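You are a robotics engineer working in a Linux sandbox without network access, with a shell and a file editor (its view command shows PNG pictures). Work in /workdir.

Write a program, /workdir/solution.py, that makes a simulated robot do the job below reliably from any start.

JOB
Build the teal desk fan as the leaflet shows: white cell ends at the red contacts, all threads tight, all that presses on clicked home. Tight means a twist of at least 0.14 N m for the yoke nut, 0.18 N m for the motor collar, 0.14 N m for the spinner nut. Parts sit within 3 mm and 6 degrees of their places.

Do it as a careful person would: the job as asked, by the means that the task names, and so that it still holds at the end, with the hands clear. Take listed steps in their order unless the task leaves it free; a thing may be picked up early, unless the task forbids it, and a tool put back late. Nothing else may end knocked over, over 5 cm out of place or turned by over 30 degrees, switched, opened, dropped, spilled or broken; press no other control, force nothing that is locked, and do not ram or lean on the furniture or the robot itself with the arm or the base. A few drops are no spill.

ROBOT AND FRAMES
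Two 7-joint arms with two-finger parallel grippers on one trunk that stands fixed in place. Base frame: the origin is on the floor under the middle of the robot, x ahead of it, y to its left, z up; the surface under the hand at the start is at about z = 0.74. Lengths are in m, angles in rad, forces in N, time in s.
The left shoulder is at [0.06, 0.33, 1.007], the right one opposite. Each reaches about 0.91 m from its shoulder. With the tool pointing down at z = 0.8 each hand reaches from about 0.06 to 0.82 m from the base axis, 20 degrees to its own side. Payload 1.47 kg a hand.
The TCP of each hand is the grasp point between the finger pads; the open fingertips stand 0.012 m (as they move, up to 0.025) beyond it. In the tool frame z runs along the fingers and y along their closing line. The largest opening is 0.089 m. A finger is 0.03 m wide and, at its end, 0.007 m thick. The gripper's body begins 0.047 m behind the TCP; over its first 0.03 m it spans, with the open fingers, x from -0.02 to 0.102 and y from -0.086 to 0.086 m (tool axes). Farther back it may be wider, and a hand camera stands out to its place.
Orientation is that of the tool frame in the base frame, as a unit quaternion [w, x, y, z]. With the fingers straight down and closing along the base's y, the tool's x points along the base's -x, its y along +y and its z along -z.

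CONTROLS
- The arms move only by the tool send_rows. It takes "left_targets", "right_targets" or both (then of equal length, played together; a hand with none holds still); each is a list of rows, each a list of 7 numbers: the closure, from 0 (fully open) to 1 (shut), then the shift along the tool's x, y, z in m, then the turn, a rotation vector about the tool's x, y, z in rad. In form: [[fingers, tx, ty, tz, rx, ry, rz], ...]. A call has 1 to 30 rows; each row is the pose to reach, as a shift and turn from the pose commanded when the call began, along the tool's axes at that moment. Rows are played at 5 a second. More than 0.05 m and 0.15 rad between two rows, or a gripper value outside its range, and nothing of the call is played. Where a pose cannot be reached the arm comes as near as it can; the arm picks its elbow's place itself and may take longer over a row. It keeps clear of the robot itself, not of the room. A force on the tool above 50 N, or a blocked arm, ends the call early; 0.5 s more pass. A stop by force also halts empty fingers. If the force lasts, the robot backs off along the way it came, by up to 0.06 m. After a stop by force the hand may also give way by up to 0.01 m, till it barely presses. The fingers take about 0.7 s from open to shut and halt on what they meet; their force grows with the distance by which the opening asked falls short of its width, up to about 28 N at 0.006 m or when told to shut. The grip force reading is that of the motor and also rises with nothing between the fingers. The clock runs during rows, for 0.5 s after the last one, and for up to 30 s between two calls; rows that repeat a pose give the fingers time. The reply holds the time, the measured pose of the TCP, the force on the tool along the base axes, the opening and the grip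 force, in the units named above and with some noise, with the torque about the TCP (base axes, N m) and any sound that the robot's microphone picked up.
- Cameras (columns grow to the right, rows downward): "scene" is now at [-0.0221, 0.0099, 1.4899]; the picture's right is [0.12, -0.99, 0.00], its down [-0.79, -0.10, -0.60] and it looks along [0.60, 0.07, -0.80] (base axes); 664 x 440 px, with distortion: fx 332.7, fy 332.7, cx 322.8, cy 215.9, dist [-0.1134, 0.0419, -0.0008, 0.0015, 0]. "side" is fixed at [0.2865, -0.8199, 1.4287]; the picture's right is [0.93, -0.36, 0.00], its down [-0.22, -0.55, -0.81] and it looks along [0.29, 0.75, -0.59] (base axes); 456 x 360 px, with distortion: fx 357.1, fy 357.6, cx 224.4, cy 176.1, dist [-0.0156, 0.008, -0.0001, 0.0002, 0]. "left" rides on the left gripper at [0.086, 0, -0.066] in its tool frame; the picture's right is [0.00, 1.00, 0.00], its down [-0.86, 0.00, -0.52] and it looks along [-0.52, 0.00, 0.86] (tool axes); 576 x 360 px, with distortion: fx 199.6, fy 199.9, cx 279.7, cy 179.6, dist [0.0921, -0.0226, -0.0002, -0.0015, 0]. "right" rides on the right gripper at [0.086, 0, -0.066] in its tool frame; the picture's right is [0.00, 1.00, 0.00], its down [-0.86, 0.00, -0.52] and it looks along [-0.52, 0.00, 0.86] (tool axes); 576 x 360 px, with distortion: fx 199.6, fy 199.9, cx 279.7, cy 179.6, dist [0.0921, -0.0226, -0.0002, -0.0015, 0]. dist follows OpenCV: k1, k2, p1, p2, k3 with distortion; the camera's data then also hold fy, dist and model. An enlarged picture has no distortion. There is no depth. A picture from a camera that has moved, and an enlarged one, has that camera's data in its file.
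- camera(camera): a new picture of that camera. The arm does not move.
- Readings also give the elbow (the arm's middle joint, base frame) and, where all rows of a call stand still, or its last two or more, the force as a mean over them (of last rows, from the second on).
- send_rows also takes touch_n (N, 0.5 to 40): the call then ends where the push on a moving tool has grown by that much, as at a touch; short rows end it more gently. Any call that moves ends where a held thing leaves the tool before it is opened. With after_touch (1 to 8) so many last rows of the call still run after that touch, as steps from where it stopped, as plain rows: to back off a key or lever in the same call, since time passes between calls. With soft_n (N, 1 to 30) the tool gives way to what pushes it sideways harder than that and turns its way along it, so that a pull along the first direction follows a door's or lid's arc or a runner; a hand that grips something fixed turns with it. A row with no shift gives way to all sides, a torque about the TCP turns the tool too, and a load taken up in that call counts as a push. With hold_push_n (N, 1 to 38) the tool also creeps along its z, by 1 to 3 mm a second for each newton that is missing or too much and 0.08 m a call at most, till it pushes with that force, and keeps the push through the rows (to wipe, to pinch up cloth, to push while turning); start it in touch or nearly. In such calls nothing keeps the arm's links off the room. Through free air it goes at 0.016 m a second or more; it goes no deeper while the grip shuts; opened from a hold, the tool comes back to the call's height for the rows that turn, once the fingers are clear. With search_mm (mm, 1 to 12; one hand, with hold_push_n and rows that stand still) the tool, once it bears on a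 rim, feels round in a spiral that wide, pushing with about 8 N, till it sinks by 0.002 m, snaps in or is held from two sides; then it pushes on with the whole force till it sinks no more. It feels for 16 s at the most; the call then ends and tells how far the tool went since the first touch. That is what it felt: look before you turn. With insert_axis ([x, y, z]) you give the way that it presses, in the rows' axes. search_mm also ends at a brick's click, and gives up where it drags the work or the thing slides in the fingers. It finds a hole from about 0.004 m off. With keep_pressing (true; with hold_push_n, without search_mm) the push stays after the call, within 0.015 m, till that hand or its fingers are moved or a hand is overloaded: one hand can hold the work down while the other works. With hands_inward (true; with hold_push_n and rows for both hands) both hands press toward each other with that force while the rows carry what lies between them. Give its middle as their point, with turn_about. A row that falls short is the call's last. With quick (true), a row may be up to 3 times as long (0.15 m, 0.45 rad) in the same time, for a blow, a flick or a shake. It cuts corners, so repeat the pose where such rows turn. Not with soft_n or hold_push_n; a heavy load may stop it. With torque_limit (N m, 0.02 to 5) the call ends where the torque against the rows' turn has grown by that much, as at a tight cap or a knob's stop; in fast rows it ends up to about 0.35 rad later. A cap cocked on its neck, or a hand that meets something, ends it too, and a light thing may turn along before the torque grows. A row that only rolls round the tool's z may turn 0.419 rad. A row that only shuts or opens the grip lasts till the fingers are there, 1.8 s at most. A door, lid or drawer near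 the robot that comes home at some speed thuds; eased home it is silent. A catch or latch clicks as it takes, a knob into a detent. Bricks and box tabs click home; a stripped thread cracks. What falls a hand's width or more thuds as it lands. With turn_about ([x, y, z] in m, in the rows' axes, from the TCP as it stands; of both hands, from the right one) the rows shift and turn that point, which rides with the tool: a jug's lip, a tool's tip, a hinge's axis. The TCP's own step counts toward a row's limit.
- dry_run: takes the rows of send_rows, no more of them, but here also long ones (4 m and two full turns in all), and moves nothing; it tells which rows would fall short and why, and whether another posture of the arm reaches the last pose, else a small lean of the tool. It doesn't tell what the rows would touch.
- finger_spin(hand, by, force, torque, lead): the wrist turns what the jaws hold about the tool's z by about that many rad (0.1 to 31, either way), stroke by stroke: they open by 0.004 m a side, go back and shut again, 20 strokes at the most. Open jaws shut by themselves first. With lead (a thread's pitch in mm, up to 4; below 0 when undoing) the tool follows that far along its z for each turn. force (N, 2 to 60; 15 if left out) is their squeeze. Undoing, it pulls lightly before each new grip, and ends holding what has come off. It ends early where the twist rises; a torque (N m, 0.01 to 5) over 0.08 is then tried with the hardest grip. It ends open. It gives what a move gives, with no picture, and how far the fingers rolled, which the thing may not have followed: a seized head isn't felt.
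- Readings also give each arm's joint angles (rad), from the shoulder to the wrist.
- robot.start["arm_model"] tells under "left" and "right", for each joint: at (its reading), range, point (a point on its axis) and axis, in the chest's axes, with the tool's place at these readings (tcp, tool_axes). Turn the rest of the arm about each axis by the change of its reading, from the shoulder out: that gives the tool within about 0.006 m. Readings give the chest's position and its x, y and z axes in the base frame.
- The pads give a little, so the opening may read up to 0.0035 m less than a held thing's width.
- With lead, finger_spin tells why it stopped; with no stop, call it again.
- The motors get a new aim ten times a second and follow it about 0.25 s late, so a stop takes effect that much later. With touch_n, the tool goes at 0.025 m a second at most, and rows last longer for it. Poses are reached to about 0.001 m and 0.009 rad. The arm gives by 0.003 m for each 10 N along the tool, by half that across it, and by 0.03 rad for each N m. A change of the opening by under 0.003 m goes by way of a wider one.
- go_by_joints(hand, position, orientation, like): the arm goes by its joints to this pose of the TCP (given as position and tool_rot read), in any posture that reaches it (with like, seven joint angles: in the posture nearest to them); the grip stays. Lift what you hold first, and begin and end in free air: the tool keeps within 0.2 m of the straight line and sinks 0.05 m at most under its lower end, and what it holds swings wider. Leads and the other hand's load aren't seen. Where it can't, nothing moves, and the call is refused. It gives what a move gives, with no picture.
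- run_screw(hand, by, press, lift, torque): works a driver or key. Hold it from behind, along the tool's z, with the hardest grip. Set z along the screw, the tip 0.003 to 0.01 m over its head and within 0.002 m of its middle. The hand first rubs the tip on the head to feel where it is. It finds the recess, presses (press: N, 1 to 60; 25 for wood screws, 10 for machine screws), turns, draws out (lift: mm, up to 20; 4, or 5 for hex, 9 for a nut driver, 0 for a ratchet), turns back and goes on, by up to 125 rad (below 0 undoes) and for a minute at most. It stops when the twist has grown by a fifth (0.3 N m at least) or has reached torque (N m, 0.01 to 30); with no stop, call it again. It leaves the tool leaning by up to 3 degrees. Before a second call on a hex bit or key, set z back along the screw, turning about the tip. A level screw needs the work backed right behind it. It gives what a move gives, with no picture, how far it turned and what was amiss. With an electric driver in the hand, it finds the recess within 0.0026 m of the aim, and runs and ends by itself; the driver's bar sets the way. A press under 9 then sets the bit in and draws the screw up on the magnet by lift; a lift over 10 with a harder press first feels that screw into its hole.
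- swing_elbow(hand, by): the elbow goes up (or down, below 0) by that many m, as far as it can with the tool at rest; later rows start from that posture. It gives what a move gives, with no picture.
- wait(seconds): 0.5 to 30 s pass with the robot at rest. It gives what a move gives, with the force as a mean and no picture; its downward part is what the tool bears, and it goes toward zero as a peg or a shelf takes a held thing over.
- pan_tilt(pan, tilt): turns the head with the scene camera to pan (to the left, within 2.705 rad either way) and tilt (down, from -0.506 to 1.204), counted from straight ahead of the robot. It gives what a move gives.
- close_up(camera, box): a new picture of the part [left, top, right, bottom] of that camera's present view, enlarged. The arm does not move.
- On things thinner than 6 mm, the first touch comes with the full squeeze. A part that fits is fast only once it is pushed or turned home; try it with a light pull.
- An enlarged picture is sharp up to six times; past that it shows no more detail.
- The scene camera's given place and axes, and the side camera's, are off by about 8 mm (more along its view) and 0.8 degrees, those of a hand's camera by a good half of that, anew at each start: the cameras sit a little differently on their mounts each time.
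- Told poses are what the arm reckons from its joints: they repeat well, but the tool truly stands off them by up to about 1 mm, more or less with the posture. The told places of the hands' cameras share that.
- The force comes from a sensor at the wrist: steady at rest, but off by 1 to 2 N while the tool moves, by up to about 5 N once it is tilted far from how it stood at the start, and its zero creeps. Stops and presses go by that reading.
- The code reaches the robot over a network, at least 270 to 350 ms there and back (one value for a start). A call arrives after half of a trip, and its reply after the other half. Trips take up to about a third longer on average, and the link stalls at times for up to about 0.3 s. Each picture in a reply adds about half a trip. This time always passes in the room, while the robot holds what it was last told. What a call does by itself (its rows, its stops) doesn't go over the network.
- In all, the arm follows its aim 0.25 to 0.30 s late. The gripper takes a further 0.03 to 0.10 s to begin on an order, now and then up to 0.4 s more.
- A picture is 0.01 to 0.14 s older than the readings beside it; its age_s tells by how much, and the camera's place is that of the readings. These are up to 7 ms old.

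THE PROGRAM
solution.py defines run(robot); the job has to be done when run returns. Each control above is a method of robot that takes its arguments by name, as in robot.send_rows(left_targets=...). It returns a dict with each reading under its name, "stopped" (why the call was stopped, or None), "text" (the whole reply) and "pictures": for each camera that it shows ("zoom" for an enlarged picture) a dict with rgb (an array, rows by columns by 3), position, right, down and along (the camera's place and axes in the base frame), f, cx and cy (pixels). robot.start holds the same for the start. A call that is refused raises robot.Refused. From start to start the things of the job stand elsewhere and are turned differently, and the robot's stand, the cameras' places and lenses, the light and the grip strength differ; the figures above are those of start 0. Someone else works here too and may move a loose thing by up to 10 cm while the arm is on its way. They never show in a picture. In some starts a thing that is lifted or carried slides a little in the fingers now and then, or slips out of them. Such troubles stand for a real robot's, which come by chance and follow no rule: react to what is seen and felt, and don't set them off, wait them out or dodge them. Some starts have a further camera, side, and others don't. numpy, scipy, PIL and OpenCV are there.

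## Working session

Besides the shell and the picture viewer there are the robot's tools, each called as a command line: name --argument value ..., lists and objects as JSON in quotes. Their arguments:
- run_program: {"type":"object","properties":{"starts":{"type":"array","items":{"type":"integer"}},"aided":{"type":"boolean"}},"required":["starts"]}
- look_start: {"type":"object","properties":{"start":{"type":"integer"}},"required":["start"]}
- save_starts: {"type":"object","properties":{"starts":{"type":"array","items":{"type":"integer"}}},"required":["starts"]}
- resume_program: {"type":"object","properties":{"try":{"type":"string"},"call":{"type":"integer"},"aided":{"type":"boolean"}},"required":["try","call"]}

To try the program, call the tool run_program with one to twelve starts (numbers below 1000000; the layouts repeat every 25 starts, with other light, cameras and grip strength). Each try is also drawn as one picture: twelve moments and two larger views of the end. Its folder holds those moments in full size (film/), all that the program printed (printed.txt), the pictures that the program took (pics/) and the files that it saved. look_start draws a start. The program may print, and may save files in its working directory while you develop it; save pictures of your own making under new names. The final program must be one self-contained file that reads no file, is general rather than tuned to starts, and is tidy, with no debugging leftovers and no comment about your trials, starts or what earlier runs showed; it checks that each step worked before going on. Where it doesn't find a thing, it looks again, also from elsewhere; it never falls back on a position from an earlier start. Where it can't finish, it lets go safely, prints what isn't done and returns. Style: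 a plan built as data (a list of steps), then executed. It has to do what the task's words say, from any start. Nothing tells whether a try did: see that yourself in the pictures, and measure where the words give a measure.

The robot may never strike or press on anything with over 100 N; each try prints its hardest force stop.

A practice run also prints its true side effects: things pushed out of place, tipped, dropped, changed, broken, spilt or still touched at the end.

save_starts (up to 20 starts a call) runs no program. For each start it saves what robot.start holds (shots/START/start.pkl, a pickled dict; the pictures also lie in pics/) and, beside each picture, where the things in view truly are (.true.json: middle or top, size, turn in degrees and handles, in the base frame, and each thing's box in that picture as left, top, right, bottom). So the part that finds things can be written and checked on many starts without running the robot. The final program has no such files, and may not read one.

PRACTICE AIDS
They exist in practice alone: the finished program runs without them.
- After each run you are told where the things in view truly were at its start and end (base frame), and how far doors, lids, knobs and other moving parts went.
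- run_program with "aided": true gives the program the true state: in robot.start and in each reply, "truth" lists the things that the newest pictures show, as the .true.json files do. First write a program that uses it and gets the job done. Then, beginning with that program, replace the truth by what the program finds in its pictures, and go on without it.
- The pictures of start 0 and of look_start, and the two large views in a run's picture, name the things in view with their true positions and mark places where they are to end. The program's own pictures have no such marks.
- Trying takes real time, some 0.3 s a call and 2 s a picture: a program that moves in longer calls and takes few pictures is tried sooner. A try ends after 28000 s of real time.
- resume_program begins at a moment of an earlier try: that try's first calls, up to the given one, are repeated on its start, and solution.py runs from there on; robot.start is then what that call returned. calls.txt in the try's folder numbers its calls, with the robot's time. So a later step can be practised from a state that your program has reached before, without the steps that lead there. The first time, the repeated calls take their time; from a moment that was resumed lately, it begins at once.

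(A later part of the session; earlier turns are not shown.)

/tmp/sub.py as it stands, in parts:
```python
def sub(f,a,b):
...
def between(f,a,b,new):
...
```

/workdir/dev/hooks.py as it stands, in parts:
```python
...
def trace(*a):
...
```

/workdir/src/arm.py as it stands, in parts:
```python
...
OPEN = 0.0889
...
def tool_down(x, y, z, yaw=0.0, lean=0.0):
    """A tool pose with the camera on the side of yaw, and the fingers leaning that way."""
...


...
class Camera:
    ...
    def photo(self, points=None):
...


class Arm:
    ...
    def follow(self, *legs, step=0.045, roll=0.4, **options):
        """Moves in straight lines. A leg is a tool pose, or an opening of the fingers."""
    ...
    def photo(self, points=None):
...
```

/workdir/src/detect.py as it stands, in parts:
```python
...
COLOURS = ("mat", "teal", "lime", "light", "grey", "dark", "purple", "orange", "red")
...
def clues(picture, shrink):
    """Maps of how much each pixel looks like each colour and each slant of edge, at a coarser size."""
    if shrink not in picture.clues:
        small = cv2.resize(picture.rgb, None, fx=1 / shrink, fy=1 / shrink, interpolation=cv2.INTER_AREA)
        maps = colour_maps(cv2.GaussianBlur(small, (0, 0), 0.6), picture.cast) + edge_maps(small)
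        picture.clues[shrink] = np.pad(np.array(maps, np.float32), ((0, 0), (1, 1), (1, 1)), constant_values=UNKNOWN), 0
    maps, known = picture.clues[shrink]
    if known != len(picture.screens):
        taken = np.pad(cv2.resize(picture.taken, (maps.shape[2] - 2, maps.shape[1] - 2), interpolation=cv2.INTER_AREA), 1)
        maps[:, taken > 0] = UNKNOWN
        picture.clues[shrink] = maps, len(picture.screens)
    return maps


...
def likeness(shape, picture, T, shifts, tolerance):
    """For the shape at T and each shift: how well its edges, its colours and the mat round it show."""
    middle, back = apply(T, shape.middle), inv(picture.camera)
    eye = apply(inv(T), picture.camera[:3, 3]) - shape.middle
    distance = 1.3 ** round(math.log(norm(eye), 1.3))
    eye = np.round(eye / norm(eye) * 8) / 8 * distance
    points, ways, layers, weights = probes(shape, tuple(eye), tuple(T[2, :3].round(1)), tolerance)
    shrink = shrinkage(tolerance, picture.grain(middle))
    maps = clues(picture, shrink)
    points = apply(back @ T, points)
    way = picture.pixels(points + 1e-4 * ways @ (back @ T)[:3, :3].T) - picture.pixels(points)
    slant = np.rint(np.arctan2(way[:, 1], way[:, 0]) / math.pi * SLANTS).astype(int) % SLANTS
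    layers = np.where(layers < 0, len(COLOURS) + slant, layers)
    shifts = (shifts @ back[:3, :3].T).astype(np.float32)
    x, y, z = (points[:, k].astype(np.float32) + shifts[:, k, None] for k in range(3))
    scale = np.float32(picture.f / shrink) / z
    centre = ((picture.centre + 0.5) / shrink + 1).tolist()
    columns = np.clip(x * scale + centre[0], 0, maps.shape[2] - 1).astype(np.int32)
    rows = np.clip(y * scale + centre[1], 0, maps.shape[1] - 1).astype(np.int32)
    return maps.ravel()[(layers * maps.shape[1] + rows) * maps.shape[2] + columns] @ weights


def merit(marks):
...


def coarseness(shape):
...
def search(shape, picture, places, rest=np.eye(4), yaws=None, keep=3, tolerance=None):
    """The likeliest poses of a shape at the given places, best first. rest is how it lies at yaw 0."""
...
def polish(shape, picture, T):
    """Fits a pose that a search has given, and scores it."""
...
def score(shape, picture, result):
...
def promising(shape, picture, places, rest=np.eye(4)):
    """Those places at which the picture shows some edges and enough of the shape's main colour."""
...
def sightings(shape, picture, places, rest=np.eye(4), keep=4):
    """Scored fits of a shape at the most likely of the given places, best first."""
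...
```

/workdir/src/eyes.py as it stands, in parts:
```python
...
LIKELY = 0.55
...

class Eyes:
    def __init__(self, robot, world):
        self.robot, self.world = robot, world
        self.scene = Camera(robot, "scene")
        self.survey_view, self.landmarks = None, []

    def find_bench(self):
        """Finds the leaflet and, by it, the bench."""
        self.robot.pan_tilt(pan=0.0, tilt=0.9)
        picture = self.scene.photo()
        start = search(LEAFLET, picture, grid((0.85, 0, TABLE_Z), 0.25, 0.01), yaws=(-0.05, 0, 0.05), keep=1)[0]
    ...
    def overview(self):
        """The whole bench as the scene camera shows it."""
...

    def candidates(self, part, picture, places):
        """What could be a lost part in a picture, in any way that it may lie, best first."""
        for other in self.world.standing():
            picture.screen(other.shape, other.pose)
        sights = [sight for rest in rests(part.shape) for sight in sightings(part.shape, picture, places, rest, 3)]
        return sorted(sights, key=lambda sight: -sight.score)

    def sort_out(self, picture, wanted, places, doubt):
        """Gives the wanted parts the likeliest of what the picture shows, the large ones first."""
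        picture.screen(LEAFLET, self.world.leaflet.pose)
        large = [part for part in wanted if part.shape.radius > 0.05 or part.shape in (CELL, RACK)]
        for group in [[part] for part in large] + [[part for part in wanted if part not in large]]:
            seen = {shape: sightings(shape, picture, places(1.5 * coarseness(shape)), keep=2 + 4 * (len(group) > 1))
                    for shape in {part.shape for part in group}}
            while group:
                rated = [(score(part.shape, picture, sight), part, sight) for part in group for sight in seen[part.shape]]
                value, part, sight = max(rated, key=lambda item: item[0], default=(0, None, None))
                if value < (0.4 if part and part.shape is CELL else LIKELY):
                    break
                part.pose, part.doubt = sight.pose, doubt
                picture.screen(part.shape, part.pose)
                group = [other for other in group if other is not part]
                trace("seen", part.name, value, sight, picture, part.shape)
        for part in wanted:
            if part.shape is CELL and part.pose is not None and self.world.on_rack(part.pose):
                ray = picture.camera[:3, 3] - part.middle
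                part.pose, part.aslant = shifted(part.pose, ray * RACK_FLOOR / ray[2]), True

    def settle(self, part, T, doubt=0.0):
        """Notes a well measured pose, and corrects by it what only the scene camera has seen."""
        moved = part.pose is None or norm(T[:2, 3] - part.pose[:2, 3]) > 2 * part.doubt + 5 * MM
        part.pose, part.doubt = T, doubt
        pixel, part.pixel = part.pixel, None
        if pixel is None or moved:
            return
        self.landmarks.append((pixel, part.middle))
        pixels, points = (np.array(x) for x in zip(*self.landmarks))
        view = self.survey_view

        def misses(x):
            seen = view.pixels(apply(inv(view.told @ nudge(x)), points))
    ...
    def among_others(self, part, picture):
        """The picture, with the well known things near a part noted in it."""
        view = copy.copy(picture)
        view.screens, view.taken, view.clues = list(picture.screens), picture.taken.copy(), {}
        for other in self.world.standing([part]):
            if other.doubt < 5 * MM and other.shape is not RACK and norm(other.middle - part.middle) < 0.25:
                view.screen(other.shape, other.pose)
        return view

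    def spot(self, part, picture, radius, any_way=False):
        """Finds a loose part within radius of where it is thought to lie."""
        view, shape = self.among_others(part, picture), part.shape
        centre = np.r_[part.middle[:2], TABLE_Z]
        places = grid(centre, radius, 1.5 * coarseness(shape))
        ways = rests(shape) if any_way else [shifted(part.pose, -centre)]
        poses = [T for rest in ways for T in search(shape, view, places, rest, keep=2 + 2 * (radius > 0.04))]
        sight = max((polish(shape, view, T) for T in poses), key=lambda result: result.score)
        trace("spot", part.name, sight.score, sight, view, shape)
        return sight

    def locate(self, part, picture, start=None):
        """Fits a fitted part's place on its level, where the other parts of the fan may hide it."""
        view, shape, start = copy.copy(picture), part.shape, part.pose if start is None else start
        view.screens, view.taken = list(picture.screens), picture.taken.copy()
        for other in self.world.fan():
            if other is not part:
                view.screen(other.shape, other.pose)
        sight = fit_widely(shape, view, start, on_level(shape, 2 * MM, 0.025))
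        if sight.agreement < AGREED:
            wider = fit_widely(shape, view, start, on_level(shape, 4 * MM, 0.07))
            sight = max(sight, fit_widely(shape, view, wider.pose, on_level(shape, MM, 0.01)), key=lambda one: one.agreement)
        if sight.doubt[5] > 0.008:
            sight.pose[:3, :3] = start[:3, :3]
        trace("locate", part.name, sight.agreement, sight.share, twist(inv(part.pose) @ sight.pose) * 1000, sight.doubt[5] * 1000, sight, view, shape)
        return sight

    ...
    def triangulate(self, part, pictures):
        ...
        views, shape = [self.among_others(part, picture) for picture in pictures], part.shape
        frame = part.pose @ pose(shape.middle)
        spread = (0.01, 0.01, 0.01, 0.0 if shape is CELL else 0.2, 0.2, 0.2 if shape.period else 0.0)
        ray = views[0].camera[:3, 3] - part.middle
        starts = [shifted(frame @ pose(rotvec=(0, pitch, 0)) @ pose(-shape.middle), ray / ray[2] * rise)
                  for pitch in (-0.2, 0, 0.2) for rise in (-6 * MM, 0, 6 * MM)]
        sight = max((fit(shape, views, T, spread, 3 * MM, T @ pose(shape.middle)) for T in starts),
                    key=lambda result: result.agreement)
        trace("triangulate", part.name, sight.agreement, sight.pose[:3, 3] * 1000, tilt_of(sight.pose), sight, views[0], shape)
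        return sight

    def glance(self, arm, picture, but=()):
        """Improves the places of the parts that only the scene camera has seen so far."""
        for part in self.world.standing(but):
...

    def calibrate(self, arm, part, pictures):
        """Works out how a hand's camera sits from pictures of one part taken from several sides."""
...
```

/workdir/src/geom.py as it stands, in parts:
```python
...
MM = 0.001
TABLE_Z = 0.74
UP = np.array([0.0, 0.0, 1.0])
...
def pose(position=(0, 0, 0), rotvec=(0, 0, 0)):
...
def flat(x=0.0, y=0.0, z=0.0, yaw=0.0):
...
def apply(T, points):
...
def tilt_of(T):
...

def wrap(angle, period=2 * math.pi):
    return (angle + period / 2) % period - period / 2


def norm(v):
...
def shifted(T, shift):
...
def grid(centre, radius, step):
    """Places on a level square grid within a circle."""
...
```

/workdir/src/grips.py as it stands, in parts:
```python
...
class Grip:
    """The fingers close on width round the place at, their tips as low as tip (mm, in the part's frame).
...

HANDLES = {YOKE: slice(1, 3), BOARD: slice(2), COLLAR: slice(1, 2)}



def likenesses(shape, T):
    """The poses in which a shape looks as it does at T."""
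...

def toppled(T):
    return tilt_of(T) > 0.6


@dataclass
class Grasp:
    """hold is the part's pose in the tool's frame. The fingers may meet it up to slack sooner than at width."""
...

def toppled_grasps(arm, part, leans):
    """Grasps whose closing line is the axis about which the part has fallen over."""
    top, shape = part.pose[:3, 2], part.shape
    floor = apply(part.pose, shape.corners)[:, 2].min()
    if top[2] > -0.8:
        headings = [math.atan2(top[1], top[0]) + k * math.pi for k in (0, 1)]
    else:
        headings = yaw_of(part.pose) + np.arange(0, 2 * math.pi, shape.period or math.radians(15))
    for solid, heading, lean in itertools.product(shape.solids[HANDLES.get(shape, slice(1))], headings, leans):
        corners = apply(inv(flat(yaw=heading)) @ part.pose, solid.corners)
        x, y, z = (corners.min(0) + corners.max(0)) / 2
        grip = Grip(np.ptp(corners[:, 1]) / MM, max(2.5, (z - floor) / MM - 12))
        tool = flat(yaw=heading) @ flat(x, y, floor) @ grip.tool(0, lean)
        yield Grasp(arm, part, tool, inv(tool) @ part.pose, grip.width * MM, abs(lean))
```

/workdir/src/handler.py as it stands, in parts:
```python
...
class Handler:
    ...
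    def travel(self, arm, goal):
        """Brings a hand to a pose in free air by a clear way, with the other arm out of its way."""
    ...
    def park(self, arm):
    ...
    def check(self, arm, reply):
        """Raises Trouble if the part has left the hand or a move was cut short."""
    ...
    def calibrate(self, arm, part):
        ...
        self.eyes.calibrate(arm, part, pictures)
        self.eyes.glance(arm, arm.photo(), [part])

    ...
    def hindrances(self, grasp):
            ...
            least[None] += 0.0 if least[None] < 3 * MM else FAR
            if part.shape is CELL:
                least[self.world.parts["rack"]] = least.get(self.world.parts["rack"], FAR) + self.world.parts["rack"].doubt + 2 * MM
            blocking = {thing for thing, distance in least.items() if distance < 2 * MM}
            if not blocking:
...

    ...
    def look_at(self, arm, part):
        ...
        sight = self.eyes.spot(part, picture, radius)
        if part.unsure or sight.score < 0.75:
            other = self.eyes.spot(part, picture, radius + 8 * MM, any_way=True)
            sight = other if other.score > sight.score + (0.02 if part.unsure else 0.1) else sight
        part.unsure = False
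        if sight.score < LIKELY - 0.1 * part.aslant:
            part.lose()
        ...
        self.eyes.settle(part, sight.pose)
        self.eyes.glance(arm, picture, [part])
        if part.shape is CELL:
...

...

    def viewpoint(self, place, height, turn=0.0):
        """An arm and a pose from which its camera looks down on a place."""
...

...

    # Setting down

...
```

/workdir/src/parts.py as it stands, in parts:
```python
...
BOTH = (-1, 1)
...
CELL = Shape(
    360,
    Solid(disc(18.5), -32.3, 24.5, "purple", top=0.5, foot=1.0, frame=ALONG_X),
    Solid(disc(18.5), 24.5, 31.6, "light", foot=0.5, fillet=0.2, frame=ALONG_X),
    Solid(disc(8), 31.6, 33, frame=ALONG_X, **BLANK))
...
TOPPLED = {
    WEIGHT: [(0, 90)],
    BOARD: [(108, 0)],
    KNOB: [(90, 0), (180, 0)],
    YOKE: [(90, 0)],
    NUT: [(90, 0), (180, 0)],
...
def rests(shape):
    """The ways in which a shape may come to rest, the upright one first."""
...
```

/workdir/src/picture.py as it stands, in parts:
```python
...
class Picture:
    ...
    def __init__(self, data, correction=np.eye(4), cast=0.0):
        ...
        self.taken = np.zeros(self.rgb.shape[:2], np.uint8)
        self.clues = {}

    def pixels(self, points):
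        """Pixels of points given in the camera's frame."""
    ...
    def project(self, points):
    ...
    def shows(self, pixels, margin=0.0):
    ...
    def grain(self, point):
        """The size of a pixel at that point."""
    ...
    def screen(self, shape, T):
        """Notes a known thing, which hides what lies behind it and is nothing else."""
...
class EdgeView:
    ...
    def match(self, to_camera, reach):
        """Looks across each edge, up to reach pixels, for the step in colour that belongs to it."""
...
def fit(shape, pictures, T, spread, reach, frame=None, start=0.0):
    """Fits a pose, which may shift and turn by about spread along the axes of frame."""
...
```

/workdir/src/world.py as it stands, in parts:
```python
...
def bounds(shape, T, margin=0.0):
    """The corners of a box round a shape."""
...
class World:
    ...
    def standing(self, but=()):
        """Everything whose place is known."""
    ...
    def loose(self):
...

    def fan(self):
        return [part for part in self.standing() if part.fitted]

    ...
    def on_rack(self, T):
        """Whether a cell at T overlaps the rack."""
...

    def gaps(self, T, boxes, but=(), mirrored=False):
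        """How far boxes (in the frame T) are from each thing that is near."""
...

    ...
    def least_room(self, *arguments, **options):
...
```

```bash
cd /workdir/runs; cat > /workdir/dev/calls.py <<'E'
import re,sys
def show(run,a,b,side=None):
    t=open(f'/workdir/runs/{run}/replies.txt').read()
    for blk in re.split(r'\n(?=\[\d+\] )',t):
        n=int(re.match(r'\[(\d+)',blk)[1])
        head=blk.split('\n')[0]
        if a<=n<=b and 'close_up' not in head:
            s=side or ('left' if "'left" in head else 'right')
            g=lambda k:(re.search(s+'_'+k+r': (.*)',blk) or [0,''])[1]
            print(head[:24 if 'go_by' in head else 95],'|',(re.search('clock: (.*)',blk) or '  ')[1],g('position'),g('wrist_force'),g('finger_gap'),[l[:90] for l in blk.split('\n') if l.startswith(('heard','stop'))])
if __name__=='__main__': show(sys.argv[1],int(sys.argv[2]),int(sys.argv[3]),*sys.argv[4:])
E
grep -n "slipped" */log.txt | cut -c1-120; grep -B3 -A22 "slipped" 017_start4/log.txt | cut -c1-150
```

```text
010_start4/log.txt:43:[37 89s] TROUBLE the base has slipped out of the fingers 
010_start4/log.txt:126:[172 287s] TROUBLE the knob2 has slipped out of the fingers 
014_start6/log.txt:67:[67 134s] TROUBLE the weight1 has slipped out of the fingers 
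014_start6/log.txt:73:[84 156s] TROUBLE the weight1 has slipped out of the fingers 
016_start4/log.txt:157:[208 357s] TROUBLE the weight1 has slipped out of the fingers 
017_start4/log.txt:150:[177 280s] TROUBLE the shell has slipped out of the fingers 
[171 271s] spot shell 0.80 #48
[173 274s] last look shell 0.62 0.85 0.64 [-0.43  0.33  0.    0.    0.    1.06] #49
[175 278s] shut shell 7.60 8.00 [-0.2 -0.2  0.4] None 
[177 280s] TROUBLE the shell has slipped out of the fingers 
[185 285s] candidate shell 0.76 [0.37 0.14 0.76] 0.00 
[187 292s] spot shell 0.88 #50
[189 296s] spot shell 0.81 #51
[189 296s] spot impeller 0.79 #52
[191 299s] last look shell 0.62 0.78 0.75 [-0.14  0.57  0.    0.    0.   -1.41] #53
[193 303s] shut shell 7.20 8.00 [ 0.3  0.  -0.3] None 
[197 310s] held shell 0.86 [ 0.4   0.51 -0.54 -0.21 -1.68  0.52] free 0.87 [ 0.43  0.47 -0.62 -0.6  -5.37 -0.31] #54
[198 310s] locate base 0.66 0.43 [-0.   -0.63  0.    0.    0.   -1.48] 1.00 #55
[200 318s] lower [0.49 0.18 2.34] [ 1.3  0.4 -0.8] [] None 
[201 319s] press 1.50 [ 0.59 -0.12  1.84] [1.  0.3 0. ] [] 
[202 320s] press 0.72 [0.49 0.08 1.84] [0.9 0.3 0.2] [] 
[203 321s] press -0.08 [0.29 0.08 1.64] [2.8 0.  1.4] [] 
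[204 322s] press -1.00 [0.99 0.18 0.24] [2.8 0.  1.8] ['snap'] 
[204 322s] height 0.24 
[208 327s] locate shell 0.77 0.94 [ 0.04 -0.28  0.    0.    0.    0.99] 1.57 #56
[208 327s] after shell [ 0.04 -0.28  7.    0.    0.    0.99] ['snap'] 
[208 327s] CHECKPOINT 8 call 208 real 400 
[208 327s] === STEP 8 knob 
[211 333s] spot knob2 0.95 #57
[213 335s] last look knob2 0.92 0.80 1.00 [0.12 0.05 0.   0.   0.   0.  ] #58
[215 339s] shut knob2 20.00 20.00 [-0.4 -0.3  0.3] None 
[219 343s] held knob2 0.70 [-0.79  0.55 -0.14  0.05  0.46  0.  ] free 0.74 [-0.61  0.61 -0.31  3.95  9.06  0.01] #59
```

```bash
cd /workdir/dev; python calls.py 017_start4 175 177 left; echo; python calls.py 014_start6 62 67 right; echo; python calls.py 014_start6 80 84 right; echo; python calls.py 016_start4 204 208 right; echo; python calls.py 010_start4 34 37 right;  python calls.py 010_start4 168 172 right; ls /workdir/runs | tail -4
```

```text
[175] send_rows {} [(1, [1.0, 0.0, 0.0, 0.0, 0.0, 0.0, 0.0])] | 277.5 [0.2702, 0.3292, 1.2198] [0.3, 0.1, 0.0] 0.0888 []
[176] send_rows {} [(1, [1.0, 0.0, 0.0, -0.025, 0.0, 0.0, -0.0])] | 278.6 [0.2703, 0.3293, 1.2198] [0.4, 0.2, -0.2] 0.0888 []
[177] go_by_joints {'han | 279.7 [0.2703, 0.3292, 1.2196] [0.3, -0.1, -0.5] 0.0888 ['stopped (right hand): the held thing left the tool; the commanded pose is now the measured']

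[62] send_rows {} [(2, [1.0, 0.0003, 0.0003, 0.0259, -0.0001, -0.0012, 0.0006])] | 125.1 [0.3202, 0.0554, 0.7912] [0.1, 0.3, -0.8] 0.064 []
[63] send_rows {'touch_n': 3} [(7, [1.0, 0.0001, -0.0, 0.0098, 0.0, 0.0, -0.0])] | 127.5 [0.32, 0.0555, 0.7834] [0.4, 0.2, 0.3] 0.064 ['stopped in row 7 (right hand): the force on the tool changed by as much as was asked; the ']
[64] send_rows {} [(1, [1.0, 0.0, -0.0, 0.0008, 0.0, 0.0, 0.0])] | 128.5 [0.3199, 0.0554, 0.7834] [0.3, 0.5, 0.7] 0.064 []
[65] send_rows {} [(1, [1.0, 0.0, -0.0, 0.0008, 0.0, 0.0, 0.0])] | 129.6 [0.3199, 0.0555, 0.7833] [-0.3, -0.3, 2.9] 0.064 []
[66] send_rows {} [(1, [1.0, -0.0003, 0.0001, -0.0239, 0.0, 0.0, -0.0])] | 130.6 [0.3197, 0.0549, 0.8045] [-0.1, 0.1, -0.9] 0.064 []
[67] go_by_joints {'hand | 133.6 [0.5812, 0.0407, 0.8003] [0.1, 0.0, 0.3] 0.0 ['stopped (right hand): the held thing left the tool; the commanded pose is now the measured']

[80] send_rows {} [(2, [0.1001, 0.0007, 0.0004, 0.027, 0.0, 0.0, 0.0122])] | 151.0 [0.2704, -0.3295, 1.2203] [0.0, 0.4, 0.5] 0.0887 []
[82] send_rows {'touch_n': 7} [(1, [0.1001, -0.0, 0.0, 0.0175, 0.0, 0.0, -0.0])] | 153.1 [0.2705, -0.3295, 1.2203] [0.3, 0.3, 0.0] 0.0887 []
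[83] send_rows {} [(1, [1.0, 0.0, 0.0, 0.0, 0.0, 0.0, 0.0])] | 155.1 [0.2705, -0.3295, 1.2203] [0.2, 0.5, -0.2] 0.0887 []
[84] send_rows {} [(1, [1.0, 0.0, 0.0, -0.025, 0.0, 0.0, -0.0])] | 156.3 [0.2705, -0.3295, 1.2203] [0.2, -0.1, 0.5] 0.0887 []

[205] send_rows {'touch_n': 7} [(1, [0.1001, 0.0, 0.0, 0.0174, 0.0, 0.0, 0.0])] | 351.5 [0.6582, -0.1572, 0.7704] [-0.6, -0.2, 0.5] 0.08 []
[206] send_rows {} [(1, [1.0, 0.0, 0.0, 0.0, 0.0, 0.0, 0.0])] | 353.5 [0.6582, -0.1572, 0.7706] [-0.4, -0.4, 0.4] 0.064 []
[207] send_rows {} [(1, [1.0, 0.0, 0.0, -0.025, 0.0, 0.0, 0.0])] | 354.8 [0.6584, -0.1574, 0.7955] [-0.4, 0.0, -0.8] 0.064 []
[208] go_by_joints {'han | 357.2 [0.4238, 0.0674, 0.83] [-0.4, -0.1, 0.5] 0.0 ['stopped (right hand): the held thing left the tool; the commanded pose is now the measured']

[34] send_rows {'touch_n': 7} [(1, [0.0, 0.0, 0.0, 0.0162, 0.0, 0.0, 0.0])] | 83.2 [0.5913, -0.009, 0.77] [-0.3, 0.2, 0.3] 0.0888 []
[35] send_rows {} [(1, [1.0, 0.0, 0.0, 0.0, 0.0, 0.0, 0.0])] | 85.2 [0.591, -0.0089, 0.7703] [-1.0, -0.4, 0.7] 0.0732 []
[36] send_rows {} [(1, [1.0, 0.0, 0.0, -0.025, 0.0, 0.0, 0.0])] | 86.5 [0.5911, -0.0092, 0.7949] [-0.3, -0.2, -0.4] 0.0732 []
[37] go_by_joints {'hand | 88.9 [0.4954, -0.0303, 0.8301] [-0.1, 0.1, 0.3] 0.0 ['stopped (right hand): the held thing left the tool; the commanded pose is now the measured']
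[168] send_rows {'touch_n': 7} [(1, [0.5951, 0.0, 0.0, 0.0182, 0.0, 0.0, 0.0])] | 280.6 [0.6351, -0.3025, 0.7677] [-0.6, 0.1, 0.4] 0.0364 []
[169] send_rows {} [(1, [1.0, 0.0, 0.0, 0.0, 0.0, 0.0, 0.0])] | 281.9 [0.6353, -0.3025, 0.768] [-0.5, -0.1, 0.2] 0.02 []
[170] send_rows {} [(1, [1.0, 0.0, 0.0, -0.025, 0.0, 0.0, 0.0])] | 283.1 [0.6351, -0.3022, 0.7932] [-0.3, -0.3, 0.1] 0.02 []
[171] go_by_joints {'han | 284.5 [0.6347, -0.3025, 0.8303] [-0.2, -0.2, 0.0] 0.02 []
[172] go_by_joints {'han | 287.1 [0.4611, -0.0055, 0.8454] [-0.5, -0.3, -0.1] 0.0048 []
017_start7
018_start5
019_start2
020_start2
```

```bash
cd /workdir/src; cp -r ../src ../src_0148; PYTHONPATH=../dev python - <<'E'
from sub import sub,between
# cluttered pictures
sub('picture.py','''        self.clues = {}

''','''        self.clues, self.cluttered = {}, False

    def view(self, cluttered=False):
        """A copy in which more things can be noted. In a cluttered one, what is sought may lie on them."""
        view = copy.copy(self)
        view.screens, view.taken, view.clues, view.cluttered = list(self.screens), self.taken.copy(), {}, cluttered
        return view

''')
sub('detect.py','''    if known != len(picture.screens):
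''','''    if picture.cluttered:
        maps[COLOURS.index("mat")] = 1
    elif known != len(picture.screens):
''')
sub('detect.py','tuple(T[2, :3].round(1))','tuple(T[2, :3].round() + 0)')
open('detect.py','a').write('''

def attitudes(shape):
    """The ways in which a fallen part may be turned about its middle, 0.3 rad apart."""
    def angles(span, scale=1.0):
        return np.linspace(0, span, max(1, round(span * scale / 0.3)), endpoint=False)

    for tilt in np.arange(0, math.pi if shape in TOPPLED else 0.7, 0.3):
        for way, spin in itertools.product(angles(2 * math.pi, math.sin(tilt)), angles(shape.period)):
            T = flat(yaw=way) @ pose(rotvec=(0, tilt, 0)) @ flat(yaw=spin - way) @ pose(-shape.middle)
            if shape is not CELL or abs(T[2, 1]) < 0.08:
                yield T


def fit_freely(shape, pictures, T, reach):
    """Fits a part's height and slant, too, to pictures taken at different places, and scores the result."""
    spread = (0.01, 0.01, 0.01, 0.0 if shape is CELL else 0.2, 0.2, 0.2 if shape.period else 0.0)
    result = fit(shape, pictures, T, spread, reach, T @ pose(shape.middle))
    result.score = float(np.mean([score(shape, picture, result) for picture in pictures]))
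    return result


def search_freely(shape, pictures, places, tolerance, keep=16):
    """Scored fits of a shape that is turned any way, with its middle near one of the places, best first."""
    for picture in pictures:
        places = promising(shape, picture, places, pose(-shape.middle)) if len(places) else places
    found, tiles = [], np.round(places[:, :2] / 0.08)
    for tile, attitude in itertools.product(np.unique(tiles, axis=0), attitudes(shape)):
        batch = places[np.all(tiles == tile, 1)]
        T = shifted(attitude, batch.mean(0))
        merits = np.prod([merit(likeness(shape, picture, T, batch - batch.mean(0), tolerance)) for picture in pictures], 0)
        found.append((merits.max(), batch[np.argmax(merits)], attitude))
    best = []
    for _, place, attitude in sorted(found, key=lambda item: -item[0]):
        if len(best) < keep and sum(norm(place - other) < shape.radius / 2 for other, _ in best) < keep / 2:
            best.append((place, attitude))
    rough = [fit_freely(shape, pictures, shifted(attitude, place), 2 * tolerance) for place, attitude in best]
    return sorted((fit_freely(shape, pictures, result.pose, 2 * MM) for result in rough), key=lambda result: -result.score)
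''')
sub('world.py','''    def gaps(self''','''    def nooks(self, shape, centre, radius, step):
        """Places round a centre for the middle of a part that rests on or against other things."""
        things = self.standing([self.leaflet])
        cloud = np.vstack([apply(thing.pose, thing.shape.cloud) for thing in things])
        heights = np.arange(TABLE_Z + 5 * MM, cloud[:, 2].max() + shape.radius, step)
        places = np.vstack([grid((*centre[:2], height), radius, step) for height in heights])
        return places[np.isfinite(cKDTree(cloud).query(places, distance_upper_bound=shape.radius)[0])]

    def gaps(self''')
between('eyes.py','''    def candidates(self''','''    def sort_out(''','''    def candidates(self, part, picture, places):
        """What could be a lost part that lies any way on the mat, best first."""
        view = picture.view()
        for other in self.world.standing():
            view.screen(other.shape, other.pose)
        sights = [sight for rest in rests(part.shape) for sight in sightings(part.shape, view, places, rest, 3)]
        return sorted(sights, key=lambda sight: -plausibility(sight))

    def on_mat(self, part, pictures, centre, radius):
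        """Looks in two pictures for a lost part on the mat; tells whether both show it in the same place."""
        for sight in self.candidates(part, pictures[0], grid(centre, radius, 1.5 * coarseness(part.shape)))[:3]:
            trace("on mat", part.name, sight.score, apply(sight.pose, part.shape.middle), tilt_of(sight.pose), sight, pictures[0], part.shape)
            if sight.score > LIKELY + 0.05:
                part.pose, part.doubt = sight.pose, 2 * MM
                other = self.spot(part, pictures[1], 6 * MM)
                if other.score > LIKELY + 0.05 and norm(apply(other.pose, part.shape.middle) - part.middle) < 2.5 * MM:
                    return True
                part.pose = None
        return False

    def on_things(self, part, pictures, centre, radius):
        """Looks in two pictures for a lost part that rests on other things; tells whether they show it."""
        shape, views = part.shape, [picture.view(cluttered=True) for picture in pictures]
        for other, view in itertools.product(self.world.standing(), views):
            view.screen(other.shape, other.pose)
        tolerance = max(shape.radius / 8, 2 * MM)
        places = self.world.nooks(shape, centre, radius, 1.5 * tolerance)
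        twins = [other.middle for other in self.world.standing() if other.shape is shape]
        for twin in twins:
            places = places[np.linalg.norm(places - twin, axis=1) > 0.012]
        for sight in search_freely(shape, views, places, tolerance):
            middle = apply(sight.pose, shape.middle)
            trace("on things", part.name, sight.score, sight.agreement, sight.share, middle, tilt_of(sight.pose), sight, views[0], shape)
            if sight.score < LIKELY + 0.1:
                break
            if all(norm(middle - twin) > 0.01 for twin in twins):
                part.pose, part.doubt, part.aslant = sight.pose, MM, True
                return True
        return False

''')
sub('eyes.py','''        view = copy.copy(picture)
        view.screens, view.taken, view.clues = list(picture.screens), picture.taken.copy(), {}
''','''        view = picture.view(cluttered=part.aslant)
''')
sub('eyes.py','''        view, shape, start = copy.copy(picture), part.shape, part.pose if start is None else start
        view.screens, view.taken = list(picture.screens), picture.taken.copy()
''','''        view, shape, start = picture.view(), part.shape, part.pose if start is None else start
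''')
sub('eyes.py','''        sight = max((polish(shape, view, T) for T in poses), key=lambda result: result.score)
        trace("spot"''','''        sight = max((polish(shape, view, T) for T in poses), key=plausibility)
        trace("spot"''')
sub('eyes.py','''

class Eyes:''','''

def plausibility(sight):
    """Where it fits about as well either way, a part is taken to stand upright."""
    return sight.score - 0.05 * toppled(sight.pose)


class Eyes:''')
between('eyes.py','''        frame = part.pose @ pose(shape.middle)
        spread''','''        trace("triangulate"''','''        frame = part.pose @ pose(shape.middle)
        ray = views[0].camera[:3, 3] - part.middle
        starts = [shifted(frame @ pose(rotvec=(0, pitch, 0)) @ pose(-shape.middle), ray / ray[2] * rise)
                  for pitch in (-0.2, 0, 0.2) for rise in (-6 * MM, 0, 6 * MM)]
        sight = max((fit_freely(shape, views, T, 3 * MM) for T in starts), key=lambda result: result.agreement)
''')
between('eyes.py','''    def glance(''','''    def calibrate(''','''    def glance(self, picture, parts, radius=0.0):
        """Improves the places of those of the parts that a picture shows well."""
        for part in parts:
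            in_view = picture.shows(picture.project(bounds(part.shape, part.pose))).all()
            if in_view and picture.grain(part.middle) < 1.3 * MM:
                sight = self.spot(part, picture, max(radius, 1.5 * part.doubt + 4 * MM))
                if sight.score > 0.7 and sight.share > 0.8:
                    self.settle(part, sight.pose, 1.5 * MM)

''')
sub('world.py','''    def fan(self):''','''    def seen_from_afar(self):
        return [part for part in self.standing() if part.pixel is not None]

    def fan(self):''')
sub('handler.py','self.eyes.glance(arm, arm.photo(), [part])','self.eyes.glance(arm.photo(), self.world.seen_from_afar())')
sub('handler.py','self.eyes.glance(arm, picture, [part])','self.eyes.glance(picture, self.world.seen_from_afar())')
sub('handler.py','''        if part.unsure or sight.score < 0.75:
            other = self.eyes.spot(part, picture, radius + 8 * MM, any_way=True)
            sight = other if other.score > sight.score + (0.02 if part.unsure else 0.1) else sight
''','''        if (part.unsure or sight.score < 0.75) and not part.aslant:
            other = self.eyes.spot(part, picture, radius + 8 * MM, any_way=True)
            sight = other if part.unsure or other.score > sight.score + 0.1 else sight
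''')
sub('handler.py','''        if sight.score < LIKELY - 0.1 * part.aslant:''','''        if sight.score < LIKELY:''')
sub('handler.py','''        if part.shape is CELL:
            part.aslant = self.world.on_rack(part.pose) or part.pose[2, 3] > TABLE_Z + 2 * MM
''','''        if part.shape is CELL:
            part.aslant = self.world.on_rack(part.pose) or part.middle[2] > TABLE_Z + CELL.middle[2] + 2 * MM
''')
between('handler.py','''    def viewpoint(self''','''    # Setting down''','''    def two_views(self, centre, radius):
        """Two pictures of a place, from above and a hand's width apart; none if no hand can get there."""
        for arm in sorted((arm for arm in self.arms if arm.calibrated), key=lambda arm: norm(arm.shoulder - centre)):
            toward = math.atan2(*(centre - arm.shoulder)[1::-1])
            for height, lean in itertools.product(radius + np.array([0.14, 0.18, 0.22, 0.28]), (0.45, 0.65, 0.9)):
                T = tool_down(*centre, toward, lean)
                T = shifted(T, -T[:3, :3] @ (arm.mount[:3, 3] + arm.mount[:3, 2] * height))
                first, second = (T @ pose((0, 0.045 * k, 0)) for k in BOTH)
                if min(self.world.least_room(arm, at, OPEN) for at in (first, T, second)) > 0.015:
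                    region = np.vstack([grid(centre + UP * rise, radius + 0.02, radius / 3) for rise in (0, 0.05)])
                    self.travel(arm, first)
                    picture = arm.photo(region)
                    self.check(arm, arm.follow(second))
                    return [picture, arm.photo(region)]
        return []

    def leads(self, part):
        """Places where a lost part may be, each with a radius, the likeliest first."""
        for arm in self.arms:
            self.park(arm)
        sights = self.eyes.candidates(part, self.eyes.overview(), self.world.places(1.5 * coarseness(part.shape)))
        for sight in sights[:3]:
            trace("candidate", part.name, sight.score, apply(sight.pose, part.shape.middle), tilt_of(sight.pose))
            if sight.score > 0.5:
                yield apply(sight.pose, part.shape.middle), 0.03 + part.shape.radius
        large = [other.middle for other in self.world.standing([self.world.leaflet]) if other.shape.radius > 0.065]
        near = max(large, key=lambda middle: middle[2], default=self.site) if part.last_seen is None else part.last_seen
        for places in ([near], large, self.world.places(0.17) + (0.07, 0.07, 0)):
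            for place in sorted(places, key=lambda place: norm(place - near)):
                yield place, 0.12

    def find(self, part):
        """Looks for a lost part, from afar and then from close by; tells whether it is found."""
        seen = []
        for place, radius in self.leads(part):
            centre = np.r_[place[:2], TABLE_Z]
            if any(norm(centre - other) + radius < reach + 0.04 and radius <= reach for other, reach in seen):
                continue
            seen.append((centre, radius))
            pictures = self.two_views(centre, radius)
            trace("VIEWS", part.name, centre, radius, pictures)
            if pictures and any(look(part, pictures, centre, radius) for look in (self.eyes.on_mat, self.eyes.on_things)):
                self.eyes.glance(pictures[0], [other for other in self.world.loose() if other is not part], 0.025)
                return True
        return False

''')
between('grips.py','''def toppled_grasps''',None,'''def toppled_grasps(arm, part, leans):
    """Grasps whose closing line is the axis about which the part has fallen over."""
    top, shape = part.pose[:3, 2], part.shape
    if shape.period:
        lines = [line * k for line in part.pose[:3, :2].T for k in BOTH if abs(line[2]) < 0.5]
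    elif top[2] > -0.9:
        lines = [np.cross(top, UP) / norm(top[:2]) * k for k in BOTH]
    else:
        lines = [T[:3, 0] for T in likenesses(shape, part.pose)]
    for solid, line, lean in itertools.product(shape.solids[HANDLES.get(shape, slice(1))], lines, leans):
        frame = flat(yaw=math.atan2(-line[0], line[1])) @ pose(rotvec=(math.asin(line[2]), 0, 0))
        corners, floor = apply(inv(frame) @ part.pose, solid.corners), apply(inv(frame) @ part.pose, shape.corners)[:, 2].min()
        x, y, z = (corners.min(0) + corners.max(0)) / 2
        for depth, cost in ((12, 0.0), (3, 1.0)):
            grip = Grip(np.ptp(corners[:, 1]) / MM, max(2.5, (z - floor) / MM - depth))
            tool = frame @ flat(x, y, floor) @ grip.tool(0, lean)
            yield Grasp(arm, part, tool, inv(tool) @ part.pose, grip.width * MM, abs(lean) + cost)
''')
sub('grips.py','''def toppled(T):
    return tilt_of(T) > 0.6


''','')
sub('grips.py','''slice(1, 2)}


''','''slice(1, 2)}

''')
sub('geom.py','''def wrap(''','''def toppled(T):
    return tilt_of(T) > 0.6


def wrap(''')
E
grep -n "def resting_place" -A62 handler.py | sed -n 1,70p >/dev/null; grep -n "unsure" *.py
```

```text
handler.py:164:        if (part.unsure or sight.score < 0.75) and not part.aslant:
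handler.py:166:            sight = other if part.unsure or other.score > sight.score + 0.1 else sight
handler.py:167:        part.unsure = False
handler.py:220:            part.doubt, part.unsure = 0.01, True
handler.py:361:            part.doubt, part.unsure = 0.01, True
world.py:23:    unsure: bool = False
```

```bash
cd /workdir; ls; wc -l src/*.py; cat dev/build.py
```

```text
dev
pics
runs
shots
solution.py
src
src_0148
start0
v
   241 src/arm.py
   394 src/builder.py
   250 src/detect.py
   239 src/eyes.py
   103 src/geom.py
   118 src/grips.py
   384 src/handler.py
   130 src/parts.py
   199 src/picture.py
   189 src/shape.py
   131 src/world.py
  2378 total
import sys,re,ast
# build.py [resume=path] [until=N] [extra=file] | final
FILES=('geom','shape','parts','picture','detect','arm','world','eyes','grips','handler','builder')
src=''.join(open(f'/workdir/src/{f}.py').read() for f in FILES)
if sys.argv[1:]==['final']:
    lines=src.split('\n'); drop=set()
    for node in ast.walk(ast.parse(src)):
        if isinstance(node,ast.Expr) and isinstance(node.value,ast.Call) and getattr(node.value.func,'id','')=='trace':
            drop|=set(range(node.lineno-1,node.end_lineno))
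    src='\n'.join(l for i,l in enumerate(lines) if i not in drop)
    src=re.sub(r'\n{4,}','\n\n\n',src)
    assert 'trace' not in src and 'CONFIG' not in src
else:
    cfg={k:(int(v) if v.isdigit() else v) for k,v in (a.split('=') for a in sys.argv[1:])}
    if 'resume' in cfg: cfg['resume']='/workdir/runs/'+cfg['resume']
    src+=open('/workdir/dev/hooks.py').read().replace('__CONFIG__',repr(cfg))
    if 'extra' in cfg: src+=open('/workdir/dev/'+cfg['extra']).read()
compile(src,'solution.py','exec')
open('/workdir/solution.py','w').write(src)
```

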